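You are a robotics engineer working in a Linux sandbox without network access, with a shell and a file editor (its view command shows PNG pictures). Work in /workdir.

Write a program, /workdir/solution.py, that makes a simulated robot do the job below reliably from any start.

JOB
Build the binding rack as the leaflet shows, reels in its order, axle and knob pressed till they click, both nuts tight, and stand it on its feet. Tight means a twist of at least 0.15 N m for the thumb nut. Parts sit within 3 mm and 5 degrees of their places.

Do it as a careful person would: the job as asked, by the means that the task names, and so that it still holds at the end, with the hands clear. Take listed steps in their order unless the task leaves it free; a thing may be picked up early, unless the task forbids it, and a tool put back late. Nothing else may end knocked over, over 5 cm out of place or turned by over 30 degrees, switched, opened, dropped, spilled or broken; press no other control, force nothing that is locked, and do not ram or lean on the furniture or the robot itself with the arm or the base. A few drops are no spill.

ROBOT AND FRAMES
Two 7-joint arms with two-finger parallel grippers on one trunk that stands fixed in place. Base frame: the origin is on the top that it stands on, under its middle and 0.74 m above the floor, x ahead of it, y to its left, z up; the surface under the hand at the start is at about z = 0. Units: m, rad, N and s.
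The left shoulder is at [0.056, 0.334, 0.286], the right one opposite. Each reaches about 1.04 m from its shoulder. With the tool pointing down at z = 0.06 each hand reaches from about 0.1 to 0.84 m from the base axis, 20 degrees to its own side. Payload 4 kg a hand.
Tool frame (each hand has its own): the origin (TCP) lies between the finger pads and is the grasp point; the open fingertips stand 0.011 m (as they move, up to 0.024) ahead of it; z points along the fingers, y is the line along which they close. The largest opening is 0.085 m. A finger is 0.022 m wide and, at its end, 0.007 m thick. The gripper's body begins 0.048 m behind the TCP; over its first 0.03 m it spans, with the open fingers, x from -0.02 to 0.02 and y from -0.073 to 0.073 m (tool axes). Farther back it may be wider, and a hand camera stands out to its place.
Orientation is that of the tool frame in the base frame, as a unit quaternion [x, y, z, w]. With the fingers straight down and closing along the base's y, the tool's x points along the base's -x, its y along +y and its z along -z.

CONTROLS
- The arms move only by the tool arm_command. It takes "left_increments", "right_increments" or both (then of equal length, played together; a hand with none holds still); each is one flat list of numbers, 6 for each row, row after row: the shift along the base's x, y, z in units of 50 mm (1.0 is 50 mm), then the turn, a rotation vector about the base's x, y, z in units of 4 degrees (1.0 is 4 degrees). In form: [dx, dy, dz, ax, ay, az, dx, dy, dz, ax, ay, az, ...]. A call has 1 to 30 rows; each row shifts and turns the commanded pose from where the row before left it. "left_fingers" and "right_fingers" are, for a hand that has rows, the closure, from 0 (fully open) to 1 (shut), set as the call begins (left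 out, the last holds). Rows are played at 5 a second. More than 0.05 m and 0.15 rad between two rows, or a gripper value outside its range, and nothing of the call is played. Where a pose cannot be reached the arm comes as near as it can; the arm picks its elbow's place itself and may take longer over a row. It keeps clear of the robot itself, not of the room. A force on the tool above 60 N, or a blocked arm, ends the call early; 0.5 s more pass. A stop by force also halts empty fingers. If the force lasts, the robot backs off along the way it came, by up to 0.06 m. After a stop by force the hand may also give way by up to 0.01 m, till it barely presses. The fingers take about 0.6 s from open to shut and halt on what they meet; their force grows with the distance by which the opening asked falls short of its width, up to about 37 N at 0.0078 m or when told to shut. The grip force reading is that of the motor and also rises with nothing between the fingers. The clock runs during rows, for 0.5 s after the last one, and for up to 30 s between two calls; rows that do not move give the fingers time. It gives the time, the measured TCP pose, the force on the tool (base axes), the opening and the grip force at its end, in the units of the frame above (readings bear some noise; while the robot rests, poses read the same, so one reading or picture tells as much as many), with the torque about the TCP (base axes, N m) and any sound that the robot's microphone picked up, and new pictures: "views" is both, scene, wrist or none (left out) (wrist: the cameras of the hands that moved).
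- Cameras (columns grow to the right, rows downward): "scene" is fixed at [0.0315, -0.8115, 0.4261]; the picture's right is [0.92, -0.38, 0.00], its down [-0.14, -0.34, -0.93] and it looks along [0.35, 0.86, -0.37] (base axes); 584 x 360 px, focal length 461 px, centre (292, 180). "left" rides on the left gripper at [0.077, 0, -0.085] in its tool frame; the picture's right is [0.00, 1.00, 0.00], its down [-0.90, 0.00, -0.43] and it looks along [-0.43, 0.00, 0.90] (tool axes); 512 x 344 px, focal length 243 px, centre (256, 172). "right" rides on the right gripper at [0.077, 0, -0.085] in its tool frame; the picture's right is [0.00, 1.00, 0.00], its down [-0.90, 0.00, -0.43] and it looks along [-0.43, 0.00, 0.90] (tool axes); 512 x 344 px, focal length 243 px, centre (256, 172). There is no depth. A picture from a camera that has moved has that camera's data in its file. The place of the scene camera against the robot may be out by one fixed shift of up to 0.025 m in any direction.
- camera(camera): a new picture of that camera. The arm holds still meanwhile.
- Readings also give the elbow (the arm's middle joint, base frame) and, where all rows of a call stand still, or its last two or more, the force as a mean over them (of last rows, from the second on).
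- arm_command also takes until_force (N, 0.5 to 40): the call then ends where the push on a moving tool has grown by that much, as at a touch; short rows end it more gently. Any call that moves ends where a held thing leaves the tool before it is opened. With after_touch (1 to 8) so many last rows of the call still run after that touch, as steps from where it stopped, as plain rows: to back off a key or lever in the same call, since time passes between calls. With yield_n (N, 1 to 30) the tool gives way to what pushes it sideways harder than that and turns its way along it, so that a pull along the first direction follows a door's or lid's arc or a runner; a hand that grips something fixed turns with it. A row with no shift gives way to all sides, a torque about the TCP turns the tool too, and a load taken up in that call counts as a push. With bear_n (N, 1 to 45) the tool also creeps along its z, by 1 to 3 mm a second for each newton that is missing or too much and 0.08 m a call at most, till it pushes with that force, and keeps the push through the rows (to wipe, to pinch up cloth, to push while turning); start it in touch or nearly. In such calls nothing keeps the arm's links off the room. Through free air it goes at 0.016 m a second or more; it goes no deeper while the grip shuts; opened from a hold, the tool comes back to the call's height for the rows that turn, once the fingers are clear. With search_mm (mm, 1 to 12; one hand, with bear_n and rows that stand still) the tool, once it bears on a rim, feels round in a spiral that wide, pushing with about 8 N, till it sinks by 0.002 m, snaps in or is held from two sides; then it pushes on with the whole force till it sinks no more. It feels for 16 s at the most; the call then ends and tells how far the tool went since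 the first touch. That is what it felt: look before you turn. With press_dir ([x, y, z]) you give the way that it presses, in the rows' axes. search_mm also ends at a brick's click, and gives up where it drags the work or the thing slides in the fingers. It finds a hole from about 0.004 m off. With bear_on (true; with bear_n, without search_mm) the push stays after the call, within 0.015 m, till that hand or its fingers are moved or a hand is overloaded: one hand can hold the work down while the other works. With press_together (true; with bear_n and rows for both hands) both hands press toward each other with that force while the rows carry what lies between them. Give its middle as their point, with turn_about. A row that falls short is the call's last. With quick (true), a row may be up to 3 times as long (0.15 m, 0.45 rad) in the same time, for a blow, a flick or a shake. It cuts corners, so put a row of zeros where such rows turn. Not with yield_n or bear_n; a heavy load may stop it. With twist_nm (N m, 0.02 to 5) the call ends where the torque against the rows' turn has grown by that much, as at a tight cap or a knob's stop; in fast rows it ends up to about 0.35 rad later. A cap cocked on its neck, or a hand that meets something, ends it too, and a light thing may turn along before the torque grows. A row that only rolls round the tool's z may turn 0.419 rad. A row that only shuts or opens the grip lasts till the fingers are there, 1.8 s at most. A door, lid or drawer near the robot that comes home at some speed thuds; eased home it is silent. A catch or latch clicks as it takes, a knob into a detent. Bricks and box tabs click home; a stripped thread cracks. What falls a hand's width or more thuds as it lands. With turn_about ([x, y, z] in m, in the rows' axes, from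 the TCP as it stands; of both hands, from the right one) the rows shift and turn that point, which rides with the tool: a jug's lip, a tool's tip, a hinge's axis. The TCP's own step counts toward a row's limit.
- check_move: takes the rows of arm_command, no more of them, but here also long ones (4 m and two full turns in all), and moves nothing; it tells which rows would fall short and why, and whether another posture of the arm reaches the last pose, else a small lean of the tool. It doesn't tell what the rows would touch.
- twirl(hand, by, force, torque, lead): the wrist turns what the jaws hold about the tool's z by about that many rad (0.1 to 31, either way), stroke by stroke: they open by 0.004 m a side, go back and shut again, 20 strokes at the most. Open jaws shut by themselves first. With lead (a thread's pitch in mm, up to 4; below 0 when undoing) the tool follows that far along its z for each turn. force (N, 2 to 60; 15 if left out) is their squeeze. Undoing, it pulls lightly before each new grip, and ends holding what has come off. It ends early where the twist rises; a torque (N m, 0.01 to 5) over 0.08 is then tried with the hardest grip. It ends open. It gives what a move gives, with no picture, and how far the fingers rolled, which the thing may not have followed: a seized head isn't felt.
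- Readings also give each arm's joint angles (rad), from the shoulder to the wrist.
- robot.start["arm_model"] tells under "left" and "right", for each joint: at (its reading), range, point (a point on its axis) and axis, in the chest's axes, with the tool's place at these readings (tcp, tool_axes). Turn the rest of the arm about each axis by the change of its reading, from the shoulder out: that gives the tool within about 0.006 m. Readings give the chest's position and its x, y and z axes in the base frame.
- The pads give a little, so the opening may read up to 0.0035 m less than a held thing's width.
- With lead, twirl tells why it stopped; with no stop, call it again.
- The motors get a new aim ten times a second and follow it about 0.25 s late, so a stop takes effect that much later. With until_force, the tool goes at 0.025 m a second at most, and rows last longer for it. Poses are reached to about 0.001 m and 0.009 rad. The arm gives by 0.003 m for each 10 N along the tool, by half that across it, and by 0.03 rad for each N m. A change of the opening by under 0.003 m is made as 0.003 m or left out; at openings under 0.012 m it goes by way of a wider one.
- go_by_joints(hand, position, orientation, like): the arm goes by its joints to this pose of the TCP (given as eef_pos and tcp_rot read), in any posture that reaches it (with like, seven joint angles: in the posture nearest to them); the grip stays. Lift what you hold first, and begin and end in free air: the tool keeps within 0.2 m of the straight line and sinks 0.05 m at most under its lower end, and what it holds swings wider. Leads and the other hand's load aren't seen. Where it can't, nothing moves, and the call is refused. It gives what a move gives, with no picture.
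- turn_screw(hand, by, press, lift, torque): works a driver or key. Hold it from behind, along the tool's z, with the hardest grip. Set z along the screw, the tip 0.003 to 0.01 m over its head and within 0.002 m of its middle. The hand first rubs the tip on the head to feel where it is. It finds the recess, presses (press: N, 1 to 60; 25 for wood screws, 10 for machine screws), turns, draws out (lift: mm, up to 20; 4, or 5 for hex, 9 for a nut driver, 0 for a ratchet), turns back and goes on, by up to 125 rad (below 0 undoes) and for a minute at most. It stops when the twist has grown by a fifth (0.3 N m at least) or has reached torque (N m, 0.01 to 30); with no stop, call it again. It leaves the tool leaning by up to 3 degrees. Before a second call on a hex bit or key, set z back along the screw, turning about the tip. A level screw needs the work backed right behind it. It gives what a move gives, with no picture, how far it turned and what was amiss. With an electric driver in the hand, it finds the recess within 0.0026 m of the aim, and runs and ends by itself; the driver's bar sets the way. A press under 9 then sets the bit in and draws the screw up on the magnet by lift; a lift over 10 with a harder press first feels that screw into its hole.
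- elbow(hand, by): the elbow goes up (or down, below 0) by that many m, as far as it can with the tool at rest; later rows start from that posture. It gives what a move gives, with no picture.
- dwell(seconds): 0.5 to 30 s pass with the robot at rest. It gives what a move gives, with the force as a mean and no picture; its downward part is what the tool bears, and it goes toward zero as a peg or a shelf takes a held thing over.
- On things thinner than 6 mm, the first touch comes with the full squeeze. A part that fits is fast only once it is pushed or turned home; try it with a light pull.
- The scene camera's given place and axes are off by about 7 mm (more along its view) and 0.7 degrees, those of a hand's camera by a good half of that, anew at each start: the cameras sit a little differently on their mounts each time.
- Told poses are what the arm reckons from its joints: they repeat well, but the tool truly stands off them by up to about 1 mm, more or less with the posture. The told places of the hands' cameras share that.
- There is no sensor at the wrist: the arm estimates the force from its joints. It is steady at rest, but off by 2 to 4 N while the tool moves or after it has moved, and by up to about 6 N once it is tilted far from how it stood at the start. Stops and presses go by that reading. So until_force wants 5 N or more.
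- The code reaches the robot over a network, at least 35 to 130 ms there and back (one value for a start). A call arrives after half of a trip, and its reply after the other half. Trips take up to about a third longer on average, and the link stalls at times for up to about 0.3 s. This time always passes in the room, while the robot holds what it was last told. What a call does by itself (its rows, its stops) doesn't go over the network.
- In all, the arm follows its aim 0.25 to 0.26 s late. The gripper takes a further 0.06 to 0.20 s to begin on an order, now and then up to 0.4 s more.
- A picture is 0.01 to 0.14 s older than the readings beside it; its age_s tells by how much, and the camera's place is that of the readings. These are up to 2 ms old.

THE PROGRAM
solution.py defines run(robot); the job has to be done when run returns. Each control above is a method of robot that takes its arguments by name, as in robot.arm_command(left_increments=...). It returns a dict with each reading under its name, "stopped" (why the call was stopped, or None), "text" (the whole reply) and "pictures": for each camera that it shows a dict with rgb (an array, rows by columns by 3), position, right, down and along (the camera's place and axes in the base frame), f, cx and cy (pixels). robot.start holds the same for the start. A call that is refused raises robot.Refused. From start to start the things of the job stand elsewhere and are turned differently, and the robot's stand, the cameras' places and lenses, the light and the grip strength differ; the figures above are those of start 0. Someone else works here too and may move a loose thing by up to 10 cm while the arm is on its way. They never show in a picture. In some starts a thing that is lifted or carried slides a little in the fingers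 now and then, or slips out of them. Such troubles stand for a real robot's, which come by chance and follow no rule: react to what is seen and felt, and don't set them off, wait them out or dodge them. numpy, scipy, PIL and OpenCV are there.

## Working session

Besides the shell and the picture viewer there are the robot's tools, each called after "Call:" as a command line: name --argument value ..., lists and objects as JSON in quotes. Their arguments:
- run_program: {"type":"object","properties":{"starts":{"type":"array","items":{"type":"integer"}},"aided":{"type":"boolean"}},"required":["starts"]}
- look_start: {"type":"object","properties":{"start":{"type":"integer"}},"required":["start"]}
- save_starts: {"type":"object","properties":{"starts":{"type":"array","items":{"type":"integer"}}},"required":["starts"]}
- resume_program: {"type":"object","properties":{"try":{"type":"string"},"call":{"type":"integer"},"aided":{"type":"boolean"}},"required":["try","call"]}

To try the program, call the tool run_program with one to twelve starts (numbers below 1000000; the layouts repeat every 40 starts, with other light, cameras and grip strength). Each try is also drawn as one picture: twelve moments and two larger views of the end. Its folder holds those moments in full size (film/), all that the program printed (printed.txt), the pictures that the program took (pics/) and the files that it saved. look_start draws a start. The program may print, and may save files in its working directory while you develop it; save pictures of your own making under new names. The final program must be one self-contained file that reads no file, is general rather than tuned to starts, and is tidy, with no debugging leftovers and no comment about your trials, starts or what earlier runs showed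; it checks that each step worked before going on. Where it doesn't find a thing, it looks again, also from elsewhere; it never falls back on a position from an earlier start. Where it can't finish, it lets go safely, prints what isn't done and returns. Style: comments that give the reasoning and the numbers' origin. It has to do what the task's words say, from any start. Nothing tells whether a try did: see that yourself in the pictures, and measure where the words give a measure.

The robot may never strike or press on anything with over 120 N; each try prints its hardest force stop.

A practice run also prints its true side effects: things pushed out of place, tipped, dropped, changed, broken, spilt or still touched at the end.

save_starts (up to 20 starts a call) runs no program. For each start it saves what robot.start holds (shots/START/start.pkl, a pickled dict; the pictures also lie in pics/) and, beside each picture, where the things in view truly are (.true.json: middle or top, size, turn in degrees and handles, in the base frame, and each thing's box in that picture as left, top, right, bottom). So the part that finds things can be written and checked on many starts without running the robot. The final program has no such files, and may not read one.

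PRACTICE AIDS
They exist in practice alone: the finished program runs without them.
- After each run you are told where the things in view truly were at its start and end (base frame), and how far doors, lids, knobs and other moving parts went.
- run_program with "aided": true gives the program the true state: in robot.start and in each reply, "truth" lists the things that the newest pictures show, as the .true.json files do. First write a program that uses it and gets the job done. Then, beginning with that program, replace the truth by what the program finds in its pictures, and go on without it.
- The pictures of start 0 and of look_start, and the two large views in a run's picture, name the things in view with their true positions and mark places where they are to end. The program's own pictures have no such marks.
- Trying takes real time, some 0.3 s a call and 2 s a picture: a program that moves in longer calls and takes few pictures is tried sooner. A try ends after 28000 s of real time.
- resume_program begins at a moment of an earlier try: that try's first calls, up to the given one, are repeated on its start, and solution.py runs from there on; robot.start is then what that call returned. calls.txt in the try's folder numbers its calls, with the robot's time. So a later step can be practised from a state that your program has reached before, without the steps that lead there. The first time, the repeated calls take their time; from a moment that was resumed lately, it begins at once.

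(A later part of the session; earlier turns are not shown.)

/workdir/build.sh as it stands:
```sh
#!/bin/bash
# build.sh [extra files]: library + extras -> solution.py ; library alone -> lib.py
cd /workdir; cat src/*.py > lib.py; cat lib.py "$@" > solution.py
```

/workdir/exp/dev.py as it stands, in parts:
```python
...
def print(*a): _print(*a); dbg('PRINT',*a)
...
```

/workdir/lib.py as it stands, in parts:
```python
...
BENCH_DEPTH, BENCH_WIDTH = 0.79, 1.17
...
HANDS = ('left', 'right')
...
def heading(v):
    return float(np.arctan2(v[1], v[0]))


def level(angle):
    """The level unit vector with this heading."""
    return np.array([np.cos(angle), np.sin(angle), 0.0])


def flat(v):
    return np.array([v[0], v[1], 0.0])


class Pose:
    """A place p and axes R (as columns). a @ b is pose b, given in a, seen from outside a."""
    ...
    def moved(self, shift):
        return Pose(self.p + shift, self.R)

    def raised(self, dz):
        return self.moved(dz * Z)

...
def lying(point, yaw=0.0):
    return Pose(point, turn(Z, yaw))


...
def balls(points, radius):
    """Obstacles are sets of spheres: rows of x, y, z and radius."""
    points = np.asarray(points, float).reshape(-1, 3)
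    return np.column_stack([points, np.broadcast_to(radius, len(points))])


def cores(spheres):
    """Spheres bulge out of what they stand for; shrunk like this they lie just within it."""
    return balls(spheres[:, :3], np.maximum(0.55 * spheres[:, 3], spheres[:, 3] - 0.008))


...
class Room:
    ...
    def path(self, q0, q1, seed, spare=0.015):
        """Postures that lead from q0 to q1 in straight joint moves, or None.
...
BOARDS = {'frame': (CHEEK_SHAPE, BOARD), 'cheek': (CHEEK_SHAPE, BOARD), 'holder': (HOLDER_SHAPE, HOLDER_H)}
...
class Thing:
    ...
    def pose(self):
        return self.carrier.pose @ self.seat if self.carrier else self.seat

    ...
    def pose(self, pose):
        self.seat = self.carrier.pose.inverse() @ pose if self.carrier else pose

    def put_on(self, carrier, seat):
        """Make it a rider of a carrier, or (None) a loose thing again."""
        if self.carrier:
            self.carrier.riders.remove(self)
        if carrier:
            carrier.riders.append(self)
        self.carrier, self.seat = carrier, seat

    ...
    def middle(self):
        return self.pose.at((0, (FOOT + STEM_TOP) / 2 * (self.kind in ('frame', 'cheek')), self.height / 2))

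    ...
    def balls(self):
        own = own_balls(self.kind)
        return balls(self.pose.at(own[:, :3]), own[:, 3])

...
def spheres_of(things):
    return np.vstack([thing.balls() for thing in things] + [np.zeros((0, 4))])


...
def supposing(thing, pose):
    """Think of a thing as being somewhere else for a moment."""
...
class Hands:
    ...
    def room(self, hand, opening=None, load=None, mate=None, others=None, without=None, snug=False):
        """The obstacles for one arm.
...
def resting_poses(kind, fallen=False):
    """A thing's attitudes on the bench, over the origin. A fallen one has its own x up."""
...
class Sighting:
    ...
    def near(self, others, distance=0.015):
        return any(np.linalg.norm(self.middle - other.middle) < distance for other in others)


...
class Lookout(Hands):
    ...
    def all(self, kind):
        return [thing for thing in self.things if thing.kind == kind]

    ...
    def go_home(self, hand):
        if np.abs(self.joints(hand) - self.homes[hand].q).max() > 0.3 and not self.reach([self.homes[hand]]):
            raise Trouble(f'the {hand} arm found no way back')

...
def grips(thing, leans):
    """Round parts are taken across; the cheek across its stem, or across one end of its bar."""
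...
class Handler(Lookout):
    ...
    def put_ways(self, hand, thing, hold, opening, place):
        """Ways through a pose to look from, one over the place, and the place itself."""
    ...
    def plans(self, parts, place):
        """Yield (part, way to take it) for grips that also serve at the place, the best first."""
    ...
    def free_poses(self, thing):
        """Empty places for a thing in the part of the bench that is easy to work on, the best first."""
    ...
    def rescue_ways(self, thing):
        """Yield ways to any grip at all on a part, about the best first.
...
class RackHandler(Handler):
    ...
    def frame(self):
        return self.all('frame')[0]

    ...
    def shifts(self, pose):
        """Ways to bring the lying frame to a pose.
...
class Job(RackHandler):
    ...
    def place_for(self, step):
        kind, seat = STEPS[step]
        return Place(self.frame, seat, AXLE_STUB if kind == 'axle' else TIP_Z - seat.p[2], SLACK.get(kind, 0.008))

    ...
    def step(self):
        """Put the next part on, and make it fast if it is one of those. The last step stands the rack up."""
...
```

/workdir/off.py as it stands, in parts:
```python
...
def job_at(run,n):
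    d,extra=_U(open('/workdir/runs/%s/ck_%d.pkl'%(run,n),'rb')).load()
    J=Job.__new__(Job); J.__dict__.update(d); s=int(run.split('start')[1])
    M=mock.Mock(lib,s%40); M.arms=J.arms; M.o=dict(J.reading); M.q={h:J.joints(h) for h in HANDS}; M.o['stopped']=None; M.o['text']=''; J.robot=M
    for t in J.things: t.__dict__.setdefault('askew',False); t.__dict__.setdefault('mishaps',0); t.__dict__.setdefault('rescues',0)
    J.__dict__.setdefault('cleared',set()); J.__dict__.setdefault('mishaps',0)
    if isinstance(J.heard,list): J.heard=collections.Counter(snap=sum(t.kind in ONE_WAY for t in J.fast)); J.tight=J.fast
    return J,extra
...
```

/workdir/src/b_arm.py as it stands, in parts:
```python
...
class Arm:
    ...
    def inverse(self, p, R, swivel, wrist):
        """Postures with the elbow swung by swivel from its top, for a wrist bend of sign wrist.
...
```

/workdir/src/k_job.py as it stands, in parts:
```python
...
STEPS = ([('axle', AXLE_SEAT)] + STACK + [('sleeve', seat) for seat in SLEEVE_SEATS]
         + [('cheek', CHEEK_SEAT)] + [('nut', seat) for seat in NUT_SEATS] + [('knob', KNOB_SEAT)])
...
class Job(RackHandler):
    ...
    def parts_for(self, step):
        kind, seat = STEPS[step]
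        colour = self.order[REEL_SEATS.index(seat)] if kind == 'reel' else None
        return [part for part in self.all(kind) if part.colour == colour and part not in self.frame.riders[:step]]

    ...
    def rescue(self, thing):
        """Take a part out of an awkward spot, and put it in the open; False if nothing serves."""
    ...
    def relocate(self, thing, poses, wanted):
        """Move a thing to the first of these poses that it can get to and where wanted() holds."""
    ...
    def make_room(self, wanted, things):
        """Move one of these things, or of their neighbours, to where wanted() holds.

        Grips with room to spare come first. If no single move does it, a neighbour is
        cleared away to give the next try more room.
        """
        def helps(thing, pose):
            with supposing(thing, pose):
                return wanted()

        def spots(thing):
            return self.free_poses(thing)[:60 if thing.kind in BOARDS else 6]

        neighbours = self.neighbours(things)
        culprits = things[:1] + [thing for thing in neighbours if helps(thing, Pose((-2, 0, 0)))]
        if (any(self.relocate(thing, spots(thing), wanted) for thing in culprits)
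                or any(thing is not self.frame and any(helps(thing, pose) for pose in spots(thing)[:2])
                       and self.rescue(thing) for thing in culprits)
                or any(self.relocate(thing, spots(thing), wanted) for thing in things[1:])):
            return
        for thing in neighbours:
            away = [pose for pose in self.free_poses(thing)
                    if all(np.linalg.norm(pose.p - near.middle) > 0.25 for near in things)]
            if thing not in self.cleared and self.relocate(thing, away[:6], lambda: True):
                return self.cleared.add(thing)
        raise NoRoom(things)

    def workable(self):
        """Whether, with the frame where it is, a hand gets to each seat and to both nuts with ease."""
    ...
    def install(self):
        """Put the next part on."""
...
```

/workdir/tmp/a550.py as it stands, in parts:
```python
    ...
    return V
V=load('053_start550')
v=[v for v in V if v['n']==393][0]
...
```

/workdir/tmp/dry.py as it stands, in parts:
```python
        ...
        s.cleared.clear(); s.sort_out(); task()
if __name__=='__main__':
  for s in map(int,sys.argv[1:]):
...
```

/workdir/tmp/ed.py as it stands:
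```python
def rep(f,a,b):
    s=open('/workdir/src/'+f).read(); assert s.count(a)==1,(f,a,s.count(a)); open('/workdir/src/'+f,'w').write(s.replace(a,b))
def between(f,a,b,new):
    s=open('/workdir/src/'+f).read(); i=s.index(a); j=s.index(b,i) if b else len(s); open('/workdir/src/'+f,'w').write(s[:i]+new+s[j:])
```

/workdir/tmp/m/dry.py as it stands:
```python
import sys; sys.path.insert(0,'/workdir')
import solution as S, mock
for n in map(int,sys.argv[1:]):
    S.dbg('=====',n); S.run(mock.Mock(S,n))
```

```bash
cd /workdir && grep "ckpt" runs/053_start550/dev.txt | tr '\n' ' '; cat > tmp/c550.py <<'E'
import sys; sys.path.insert(0,'tmp')
from dry import *
J,_=job_at('053_start550',403); J.__class__=Dry; J.log=[]
J.frame.pose=lying((0.3535,-0.052,0),np.radians(148))
s=[t for t in J.all('sleeve') if t.carrier is not J.frame][0]
L=J.all('leaflet')[0]; print('leaflet',L.pose.p,np.degrees(L.pose.yaw),J.corner,J.done)
P=resting_poses('sleeve',True)[0]; print(P.R[:,2])
s.put_on(None,lying(0*Z,np.radians(68)-heading(P.R[:,2]))@P); s.pose=s.pose.moved(flat(np.array((0.508,0.016,0))-s.middle)); print(s.middle,s.pose.R[:,2])
J.go_home('left')
print('plans',any(J.plans([s],J.place_for(J.done))),'rescue',len(list(itertools.islice(J.rescue_ways(s),2))))
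with supposing(J.frame,Pose((-2,0,0))):
    print('no frame: plans',any(J.plans([s],J.place_for(J.done))),'rescue',len(list(itertools.islice(J.rescue_ways(s),2))))
for p in J.free_poses(J.frame)[:60]:
    w=J.shifts(p)
    with supposing(J.frame,p): r=w and len(list(itertools.islice(J.rescue_ways(s),1)))
    if w: print(p.p.round(2),round(np.degrees(p.yaw)),'dist %.2f'%np.linalg.norm(p.p-s.middle),bool(w),r)
c=time.process_time()
try: J.step(); print('OK')
except Trouble as e: print('FAIL',e)
print(J.log,time.process_time()-c)
E
./py tmp/c550.py
```

```text
## ckpt 24 step 0 ## ckpt 39 lower 0 ## ckpt 61 press_home 0 ## ckpt 61 step 1 ## ckpt 79 lower 1 ## ckpt 92 press_home 1 ## ckpt 92 step 2 ## ckpt 111 lower 2 ## ckpt 125 press_home 2 ## ckpt 125 step 3 ## ckpt 143 lower 3 ## ckpt 155 press_home 3 ## ckpt 155 step 4 ## ckpt 172 lower 4 ## ckpt 189 press_home 4 ## ckpt 189 step 5 ## ckpt 203 lower 5 ## ckpt 217 press_home 5 ## ckpt 217 step 6 ## ckpt 232 lower 6 ## ckpt 243 press_home 6 ## ckpt 243 step 7 ## ckpt 257 lower 7 ## ckpt 270 press_home 7 ## ckpt 270 step 8 ## ckpt 284 lower 8 ## ckpt 295 press_home 8 ## ckpt 295 step 9 ## ckpt 310 lower 9 ## ckpt 322 press_home 9 ## ckpt 322 step 10 ## ckpt 336 lower 10 ## ckpt 350 press_home 10 ## ckpt 350 step 11 ## ckpt 363 lower 11 ## ckpt 377 press_home 11 ## ckpt 377 step 12 ## ckpt 390 lower 12 ## ckpt 403 press_home 12 ## ckpt 403 step 13 ## ckpt 416 lower 13 ## ckpt 429 press_home 13 ## ckpt 429 step 14 ## ckpt 444 lower 14 ## ckpt 484 press_home 14 ## ckpt 484 step 15 ## ckpt 499 lower 15 ## ckpt 511 tighten 15 ## ckpt 624 press_home 15 ## ckpt 624 step 16 ## ckpt 640 lower 16 ## ckpt 653 tighten 16 ## ckpt 763 press_home 16 ## ckpt 763 step 17 ## ckpt 777 lower 17 ## ckpt 796 press_home 17 ## ckpt 796 step 18 ##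 ckpt 796 stand_up 18 ## ckpt 796 press_home 18 ## ckpt 814 press_home 18 Traceback (most recent call last):
  File "/workdir/tmp/c550.py", line 3, in <module>
    J,_=job_at('053_start550',403); J.__class__=Dry; J.log=[]
        ~~~~~~^^^^^^^^^^^^^^^^^^^^
  File "/workdir/off.py", line 50, in job_at
    M=mock.Mock(lib,s%40); M.arms=J.arms; M.o=dict(J.reading); M.q={h:J.joints(h) for h in HANDS}; M.o['stopped']=None; M.o['text']=''; J.robot=M
  File "/workdir/mock.py", line 9, in __init__
    s.S=S; s.start=load(n); s.arms={h:S.Arm(s.start,h) for h in S.HANDS}; s.o=dict(s.start); s.o['text']=''
                   ~~~~^^^
  File "/workdir/tools.py", line 2, in load
    def load(s): return pickle.load(open(f'/workdir/shots/{s}/start.pkl','rb'))
                                    ~~~~^^^^^^^^^^^^^^^^^^^^^^^^^^^^^^^^^^^^^^
FileNotFoundError: [Errno 2] No such file or directory: '/workdir/shots/30/start.pkl'
```

```bash
cd /workdir && sed -i 's/M=mock.Mock(lib,s%40); M.arms/M=mock.Mock(lib,0); M.arms/' off.py && ./py tmp/c550.py; grep -n "LEAFLET" src/a_head.py; grep -n "def hand_boxes" -A22 src/b_arm.py; sed -n 135,200p src/c_things.py | grep -n "def cores" -A12
```

```text
leaflet [ 0.5323 -0.1096 -0.0011] -0.1563871522480371 [0.745 0.595] 13
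[-1.  0.  0.]
[0.508 0.016 0.009] [0.3746 0.9272 0.    ]
plans False rescue 0
43:LEAFLET_W, LEAFLET_H, LEAFLET_SLOPE = 0.420, 0.297, np.radians(60)
46:LEAFLET_REELS = [(0.088 + 0.0193 * k, 0.044, 0) for k in range(4)]
26:def hand_boxes(opening):
27-    """The hand in the tool frame, measured in the other hand's pictures; fingers first."""
28-    tip, gap = finger_reach(opening), opening / 2
29-    wide = 0.064 + 0.13 * opening
30-    fingers = [box(-FINGER_HALF, FINGER_HALF, s * gap, s * (gap + 0.014), tip - 0.038, tip)
31-               for s in (-1, 1)]
32-    knuckles = [box(-0.019, 0.019, s * (gap + 0.002), s * (gap + 0.033), tip - 0.062, tip - 0.038)
33-                for s in (-1, 1)]
34-    return fingers + knuckles + [
35-        box(-0.020, 0.020, -wide, wide, -0.098, tip - 0.062),     # palm and linkage
36-        box(-0.038, 0.038, -0.038, 0.038, -0.170, -0.098),        # motor housing
37-        box(-0.053, -0.027, -0.018, 0.018, -0.116, -0.079),       # box opposite the camera
38-        box(0.035, 0.092, -0.022, 0.022, -0.122, -0.080),         # camera and its strut
39-        box(0.092, 0.100, -0.022, 0.022, -0.110, -0.090),
40-        box(0.030, 0.082, -0.047, 0.047, -0.165, -0.133)]         # wrist module
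41-
42-
43-# The camera mast between the arms: its foot, the bracket on it and the pole leaning back.
44-MAST = np.vstack([
45-    balls([0.028 * level(a) + z * Z for a in np.arange(8) * np.pi / 4 for z in (0.02, 0.05)], 0.024),
46-    balls([(x, y, 0.088) for x in np.linspace(-0.075, 0.05, 8) for y in (-0.018, 0.018)], 0.019),
47-    balls(line([0, 0, 0.1], [-0.2, 0, 0.73], 0.025), 0.026),
48-    balls(line([-0.2, 0, 0.73], [-0.17, 0, 0.9], 0.05), 0.07)])Traceback (most recent call last):
  File "/workdir/tmp/c550.py", line 12, in <module>
    print('no frame: plans',any(J.plans([s],J.place_for(J.done))),'rescue',len(list(itertools.islice(J.rescue_ways(s),2))))
                                                                               ~~~~^^^^^^^^^^^^^^^^^^^^^^^^^^^^^^^^^^^^^^
  File "/workdir/lib.py", line 2228, in rescue_ways
    ranked += [(cost + dice.uniform(0, 0.3 * min(thing.rescues - 1, 3)), gap, grip, at)
                       ~~~~~~~~~~~~^^^^^^^^^^^^^^^^^^^^^^^^^^^^^^^^^^^^
  File "numpy/random/_generator.pyx", line 1098, in numpy.random._generator.Generator.uniform
  File "numpy/random/_common.pyx", line 635, in numpy.random._common.cont
  File "numpy/random/_common.pyx", line 433, in numpy.random._common.check_constraint
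ValueError: high - low < 0
```

```bash
cd /workdir && grep -n "rescue_ways" src/*.py; sed -i "s/^J.go_home('left')/J.go_home('left'); s.rescues=1/" tmp/c550.py && ./py tmp/c550.py; grep -n "def cores" -A14 src/*.py; cat tmp/t9.py | head -50
```

```text
src/i_handle.py:331:    def rescue_ways(self, thing):
src/k_job.py:124:        for way in self.rescue_ways(axle) if holes and not axle.fallen else []:
src/k_job.py:143:        hand = self.fetch((thing, way) for way in self.rescue_ways(thing))
leaflet [ 0.5323 -0.1096 -0.0011] -0.1563871522480371 [0.745 0.595] 13
[-1.  0.  0.]
[0.508 0.016 0.009] [0.3746 0.9272 0.    ]
plans False rescue 0
no frame: plans False rescue 2
[ 0.29 -0.05  0.  ] 90 dist 0.23 True 1
[ 0.34 -0.07  0.  ] 135 dist 0.19 True 0
[ 0.26 -0.12  0.  ] 135 dist 0.29 True 1
[ 0.36 -0.03  0.  ] 180 dist 0.16 True 1
[ 0.25 -0.1   0.  ] 90 dist 0.29 True 1
[ 0.26 -0.08  0.  ] 45 dist 0.27 True 1
[ 0.28 -0.07  0.  ] 0 dist 0.24 True 1
[ 0.22 -0.03  0.  ] 45 dist 0.29 True 1
[ 0.36 -0.13  0.  ] 180 dist 0.21 True 0
[ 0.29 -0.15  0.  ] 90 dist 0.28 True 1
[ 0.24 -0.02  0.  ] 0 dist 0.27 True 1
[ 0.33 -0.1   0.  ] 90 dist 0.22 True 0
[ 0.4  -0.08  0.  ] 180 dist 0.15 True 0
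[ 0.38 -0.12  0.  ] 135 dist 0.19 True 0
[ 0.21 -0.05  0.  ] 90 dist 0.31 True 1
[ 0.17 -0.1   0.  ] 90 dist 0.36 True 1
[ 0.21 -0.15  0.  ] 90 dist 0.34 True 1
[ 0.22 -0.13  0.  ] 45 dist 0.32 True 1
[ 0.18 -0.08  0.  ] 45 dist 0.34 True 1
FAIL the hands cannot get at the sleeve as they need to
['ROOM(sleeve', 'RESCUE(', 'False)', 'kn:r0/0.2', '33s)', 'ROOM(sleeve', 'RESCUE(', 'False)', 'ch:l0/0.8', '38s)', 'ROOM(sleeve', 'RESCUE(', 'False)', '36s)'] 109.301542173
src/a_head.py:169:def cores(spheres):
src/a_head.py-170-    """Spheres bulge out of what they stand for; shrunk like this they lie just within it."""
src/a_head.py-171-    return balls(spheres[:, :3], np.maximum(0.55 * spheres[:, 3], spheres[:, 3] - 0.008))
src/a_head.py-172-
src/a_head.py-173-
src/a_head.py-174-def slab_balls(x0, x1, y0, y1, height):
src/a_head.py-175-    """Spheres that fill a board lying on z = 0; they bulge out of it by about 2 mm."""
src/a_head.py-176-    r = height / 2
src/a_head.py-177-    xs = line([x0 + r], [x1 - r], 1.6 * r)[:, 0]
src/a_head.py-178-    ys = line([y0 + r], [y1 - r], 1.6 * r)[:, 0]
src/a_head.py-179-    return balls([(x, y, r) for x in xs for y in ys], r + 0.002)
src/a_head.py-180-
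src/a_head.py-181-
from dry import *
for s in (7,0,3,1,5,9,1003,1007):
    J=world(s,Dry); J.log=[]; J.prepare(); t=J.all('axle')[0]; t.put_on(None,t.pose); spots=J.free_poses(t)[:8]
    t.pose=spots[0]@resting_poses('axle',True)[0]
    print(s,J.frame.pose.p,[(h[0],round(np.degrees(g.lean)),[round(float(w.cost),1) for w in J.put_ways(h,t,g.pose.inverse(),g.opening,J.place_for(0))[:1]]) for h in HANDS for g in grips(t,(38,48,58))])
    P=[Place(None,sp@lying(0.004*Z,np.radians(y))@resting_poses('axle',True)[0]) for sp in spots for y in range(0,360,30)]
    c=time.process_time(); H=J.handiest(t,P); print('   ',len(H),[(P.index(p)//12,P.index(p)%12*30) for p in H[:12]],'cpu %.0f'%(time.process_time()-c))
```

```bash
cd /workdir && cat > tmp/p57.py <<'E'
from ed import *
between('k_job.py','''        Grips with room to spare come first. If no single''','''        for thing in neighbours:
            away =''','''        Grips with room to spare come first. If no single move does it, a neighbour is
        moved so that the first thing can at least be got out, or else just cleared away to
        give the next try more room.
        """
        def helps(thing, pose=Pose((-2, 0, 0)), aim=wanted):
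            with supposing(thing, pose):
                return aim()

        def spots(thing):
            return self.free_poses(thing)[:60 if thing.kind in BOARDS else 6]

        def within_reach():
            return things[0] is self.frame or any(self.rescue_ways(things[0]))

        neighbours = self.neighbours(things)
        culprits = things[:1] + list(filter(helps, neighbours))
        if (any(self.relocate(thing, spots(thing), wanted) for thing in culprits)
                or any(thing is not self.frame and any(helps(thing, pose) for pose in spots(thing)[:2])
                       and self.rescue(thing) for thing in culprits)
                or not within_reach() and any(
                    helps(thing, aim=within_reach) and self.relocate(thing, spots(thing), within_reach)
                    for thing in neighbours + things[1:])
                or any(self.relocate(thing, spots(thing), wanted) for thing in things[1:])):
            return
''')
rep('i_handle.py','dice.uniform(0, 0.3 * min(thing.rescues - 1, 3))','dice.uniform(0, 0.3 * np.clip(thing.rescues - 1, 0, 3))')
E
cat tmp/ed.py; cd tmp && python p57.py; cd ..; ./build.sh; sed -n 172,212p src/k_job.py
cat > tmp/fz.py <<'E'
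import sys,traceback; sys.path.insert(0,'tmp')
from dry import *
CK=[]
for f in sorted(glob.glob('runs/03[3-6]_*/dev.txt')+glob.glob('runs/053_*/dev.txt')):
    for l in open(f):
        if l.startswith('## ckpt') and ' step ' in l: CK.append((f.split('/')[1],int(l.split()[2]),int(l.split()[4])))
class Fz(Dry):
    def drag(s,t):
        r=super().drag(t); s.log.append('DRAG %s'%r)
        if r: t.pose=t.pose.raised(0.004)
        return r
def scenario(seed):
    rng=np.random.default_rng(seed)
    kind=rng.choice(['spacer','spacer','reel','sleeve','sleeve','sleeve','nut','nut','knob'])
    C=[c for c in CK if c[2]<18 and STEPS[c[2]][0]==kind]
    while True:
        run,n,step=C[rng.integers(len(C))]
        J,_=job_at(run,n); J.__class__=Fz; J.log=[]
        if not any(J.held.values()) and len(J.frame.riders)==step: break
    J.__dict__.setdefault('misses',0)
    for t in J.things: t.__dict__.setdefault('leads',[])
    parts=J.parts_for(step); t=parts[0]
    J.parts_for=lambda k,o=J.parts_for: [t] if k==step else [p for p in o(k) if p is not t] or o(k)
    fallen=kind=='sleeve' or rng.random()<0.6
    P=resting_poses(kind,fallen)[0]
    obst=np.vstack([J.fixtures,spheres_of(o for o in J.things if o is not t)]); obst=obst[obst[:,2]<0.08]; obst=cores(obst)
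    def gap():
        A=cores(t.balls()); b=t.balls()
        return min((np.linalg.norm(A[:,None,:3]-obst[:,:3],axis=2)-A[:,3:]-obst[:,3]).min()-0.006,(J.corner-b[:,:2]-b[:,3:]).min())
    for _ in range(1000):
        a=rng.uniform(0,7); p=flat(J.frame.middle)+np.append(rng.normal(0,0.12,2),0)
        t.put_on(None,lying(0*Z,a+np.pi/2+rng.normal(0,0.2))@P); t.pose=t.pose.moved(p-flat(t.middle))
        if gap()<0.002 or t.middle[0]>J.all('leaflet')[0].pose.p[0]: continue
        for k in range(300):
            t.pose=t.pose.moved(0.002*level(a))
            if gap()<0.002: break
        else: continue
        if (t.middle[:2]>J.corner-(BENCH_DEPTH,BENCH_WIDTH)+0.02).all(): break
    b=t.balls(); near={o.name:(np.linalg.norm(b[:,None,:3]-o.balls()[:,:3],axis=2)-b[:,3:]-o.balls()[:,3]).min() for o in J.things if o is not t}
    near['wall']=(J.corner-b[:,:2]-b[:,3:]).min(); near['robot']=(np.linalg.norm(b[:,None,:3]-J.fixtures[:,:3],axis=2)-b[:,3:]-J.fixtures[:,3]).min()
    return J,t,'%d %s/%d %s%s at %s by %s'%(seed,run,n,kind,'-fallen'*int(fallen),t.middle[:2].round(3),min(near,key=near.get))
if __name__=='__main__':
  for seed in map(int,sys.argv[1:]):
    J,t,d=scenario(seed); c=time.process_time()
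    try: J.install(); r='OK'
    except Trouble as e: r='FAIL %s'%e
    except Exception: r='EXC '+traceback.format_exc(limit=-2)
    print(r[:300],'|',d,'cpu %.0f'%(time.process_time()-c),' '.join(J.log),flush=True)
E
(timeout 540 ./py tmp/fz.py $(seq 0 2 199) > tmp/fz0.txt 2>&1 & timeout 540 ./py tmp/fz.py $(seq 1 2 199) > tmp/fz1.txt 2>&1; wait); cat tmp/fz0.txt tmp/fz1.txt | grep -c ^OK; cat tmp/fz0.txt tmp/fz1.txt | grep -v ^OK | cut -c1-300
```

```text
def rep(f,a,b):
    s=open('/workdir/src/'+f).read(); assert s.count(a)==1,(f,a,s.count(a)); open('/workdir/src/'+f,'w').write(s.replace(a,b))
def between(f,a,b,new):
    s=open('/workdir/src/'+f).read(); i=s.index(a); j=s.index(b,i) if b else len(s); open('/workdir/src/'+f,'w').write(s[:i]+new+s[j:])

    def make_room(self, wanted, things):
        """Move one of these things, or of their neighbours, to where wanted() holds.

        Grips with room to spare come first. If no single move does it, a neighbour is
        moved so that the first thing can at least be got out, or else just cleared away to
        give the next try more room.
        """
        def helps(thing, pose=Pose((-2, 0, 0)), aim=wanted):
            with supposing(thing, pose):
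                return aim()

        def spots(thing):
            return self.free_poses(thing)[:60 if thing.kind in BOARDS else 6]

        def within_reach():
            return things[0] is self.frame or any(self.rescue_ways(things[0]))

        neighbours = self.neighbours(things)
        culprits = things[:1] + list(filter(helps, neighbours))
        if (any(self.relocate(thing, spots(thing), wanted) for thing in culprits)
                or any(thing is not self.frame and any(helps(thing, pose) for pose in spots(thing)[:2])
                       and self.rescue(thing) for thing in culprits)
                or not within_reach() and any(
                    helps(thing, aim=within_reach) and self.relocate(thing, spots(thing), within_reach)
                    for thing in neighbours + things[1:])
                or any(self.relocate(thing, spots(thing), wanted) for thing in things[1:])):
            return
        for thing in neighbours:
            away = [pose for pose in self.free_poses(thing)
                    if all(np.linalg.norm(pose.p - near.middle) > 0.25 for near in things)]
            if thing not in self.cleared and self.relocate(thing, away[:6], lambda: True):
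                return self.cleared.add(thing)
        raise NoRoom(things)

    def workable(self):
        """Whether, with the frame where it is, a hand gets to each seat and to both nuts with ease."""
        before = [(thing, thing.carrier, thing.seat) for thing in self.things if thing.carrier is not self.frame]
        try:
            for step in range(self.done, len(STEPS)):
                place, part = self.place_for(step), self.parts_for(step)[0]
14
FAIL the hands cannot get at the nut as they need to | 2 034_start95/467 nut-fallen at [ 0.049 -0.275] by robot cpu 41 ROOM(nut RESCUE( False) 40s)
FAIL the hands cannot get at the nut as they need to | 4 053_start533/551 nut-fallen at [ 0.48  -0.291] by leaflet cpu 58 ROOM(nut RESCUE( False) kn:r0/0.2 28s) ROOM(nut RESCUE( False) 29s)
FAIL the hands cannot get at the nut as they need to | 8 035_start130/724 nut at [ 0.121 -0.327] by robot cpu 181 ROOM(nut RESCUE( False) kn:l38/0.5 89s) ROOM(nut RESCUE( False) 88s)
FAIL the sleeve cannot be taken as its seat requires | 12 034_start93/395 sleeve-fallen at [ 0.455 -0.034] by leaflet cpu 110 ROOM(sleeve RESCUE( sl:r35/0.8 found True) 4s) ROOM(sleeve RESCUE( sl:l0/0.9 found True) 23s) ROOM(sleeve RESCUE( sl:l0/0.9 found True) 24s) ROOM(sleeve RESCUE( sl:l0/0.9 fou
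FAIL the hands cannot get at the nut as they need to | 3 034_start83/601 nut-fallen at [ 0.056 -0.006] by robot cpu 60 ROOM(nut RESCUE( False) kn:r38/0.2 31s) ROOM(nut RESCUE( False) 28s)
FAIL the hands cannot get at the nut as they need to | 5 036_start164/611 nut at [-0.028  0.05 ] by robot cpu 131 ROOM(nut RESCUE( False) kn:r0/0.2 59s) ROOM(nut RESCUE( False) 68s)
FAIL the hands cannot get at the sleeve as they need to | 9 036_start166/370 sleeve-fallen at [0.376 0.338] by holder cpu 56 ROOM(sleeve RESCUE( False) nu:l0/0.2 12s) ROOM(sleeve RESCUE( False) nu:l38/0.3 13s) ROOM(sleeve RESCUE( False) ch:l25/0.3 14s) ROOM(sleeve RESCUE( False) 15s)
FAIL the hands cannot get at the knob as they need to | 15 036_start147/708 knob at [0.104 0.29 ] by robot cpu 109 ROOM(knob RESCUE( False) 107s)
FAIL the hands cannot get at the knob as they need to | 29 034_start80/761 knob-fallen at [ 0.109 -0.296] by robot cpu 41 ROOM(knob RESCUE( False) 41s)
```

```bash
cd /workdir && grep -n "def room_taken" -A12 src/*.py; grep -n "self.column" -B3 -A3 src/b_arm.py | head -24; cat > tmp/c12.py <<'E'
import sys; sys.path.insert(0,'tmp')
from fz import *
J,t,d=scenario(12); print(d,J.frame.pose.p,np.degrees(J.frame.pose.yaw),J.corner)
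for o in J.things:
    if not o.carrier: print(o.name,o.middle.round(2))
h0=J.handiest
def h(thing,places):
    r=h0(thing,places); print('handiest',len(places),len(r),[(p.seat.p.round(2),round(np.degrees(heading(p.seat.R[:,2])))) for p in r[:3]]); return r
J.handiest=h
for k in range(2):
    J.rescue(t); print(J.log,t.middle,t.pose.R[:,2],any(J.plans([t],J.place_for(J.done))))
print([p.p.round(2) for p in J.free_poses(t)[:8]])
print([(h,round(np.degrees(g.lean)),[round(w.cost,1) for w in J.put_ways(h,t,g.pose.inverse(),g.opening,J.place_for(J.done))[:1]]) for h in HANDS for g in grips(t,(38,48))])
E
./py tmp/c12.py
```

```text
src/g_find.py:178:def room_taken(thing, others, gap=0.0):
src/g_find.py-179-    """Whether a thing would stand where one of these things, or sets of spheres, is."""
src/g_find.py-180-    own = spheres_of([thing, *thing.riders])
src/g_find.py-181-    cloud = np.vstack([o if isinstance(o, np.ndarray) else o.balls() for o in others] + [np.zeros((0, 4))])
src/g_find.py-182-    apart = np.linalg.norm(own[:, None, :3] - cloud[:, :3], axis=2) - own[:, 3:] - cloud[:, 3]
src/g_find.py-183-    return bool((apart < gap).any())
src/g_find.py-184-
src/g_find.py-185-
src/g_find.py-186-def detect(views, low, high, kinds, known, robot_parts, least=0.55):
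src/g_find.py-187-    """Things of these kinds that stand on the bench between two corners, besides the known.
src/g_find.py-188-
src/g_find.py-189-    Colour proposes them; they count once their outline fits. The likeliest come first.
src/g_find.py-190-    """
73-        self.signs = np.sign([self.axes[i, 1 if i % 2 else 2] for i in range(7)])
74-        self.shoulder = np.append(self.points[0, :2], self.points[1, 2])
75-        self.upper, self.fore, self.hand = np.diff(np.append(self.points[[1, 3, 5], 2], p[2]))
76:        self.column = np.vstack([balls(line(flat(self.shoulder), self.shoulder, 0.025), 0.051),
77-                                 balls(self.shoulder, 0.068)])
78-
79-    def forward(self, q):
--
151-        hand = [((0, 0, -0.12), 0.055), ((0.07, 0, -0.10), 0.04), ((0.05, 0.025, -0.15), 0.04),
152-                ((0.05, -0.025, -0.15), 0.04), ((0, wide, -0.06), 0.04), ((0, -wide, -0.06), 0.04),
153-                ((0, opening / 2, 0), 0.03), ((0, -opening / 2, 0), 0.03)]
154:        return np.vstack([self.column, balls(self.link_balls(joints), self.LINKS[:, 3]),
155-                          balls(Pose(p, R).at([c for c, _ in hand]), [r for _, r in hand])])
156-
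157-
12 034_start93/395 sleeve-fallen at [ 0.455 -0.034] by leaflet [ 0.3835 -0.1371 -0.    ] -110.489577111078 [0.695 0.5  ]
leaflet [ 0.49 -0.2   0.  ]
cheek [0.21 0.13 0.01]
frame [ 0.35 -0.13  0.01]
holder [0.42 0.15 0.01]
sleeve [ 0.45 -0.03  0.01]
nut [0.05 0.19 0.01]
nut [0.49 0.15 0.01]
knob [ 0.47 -0.46  0.01]
['RESCUE(', 'sl:r35/0.8', 'found', 'True)'] [0.32   0.05   0.0435] [ 0. -0. -1.] False
['RESCUE(', 'sl:r35/0.8', 'found', 'True)', 'RESCUE(', 'sl:l0/0.9', 'found', 'True)'] [0.32   0.05   0.0435] [ 0. -0. -1.] False
[array([0.32, 0.05, 0.  ]), array([ 0.2 , -0.05,  0.  ]), array([ 0.28, -0.  ,  0.  ]), array([ 0.36, -0.  ,  0.  ]), array([0.28, 0.25, 0.  ]), array([ 0.4 , -0.05,  0.  ]), array([0.32, 0.2 , 0.  ]), array([0.24, 0.3 , 0.  ])]
[('left', 38, [np.float64(0.8)]), ('left', 48, [np.float64(0.6)]), ('right', 38, [np.float64(0.5)]), ('right', 48, [np.float64(0.5)])]
```

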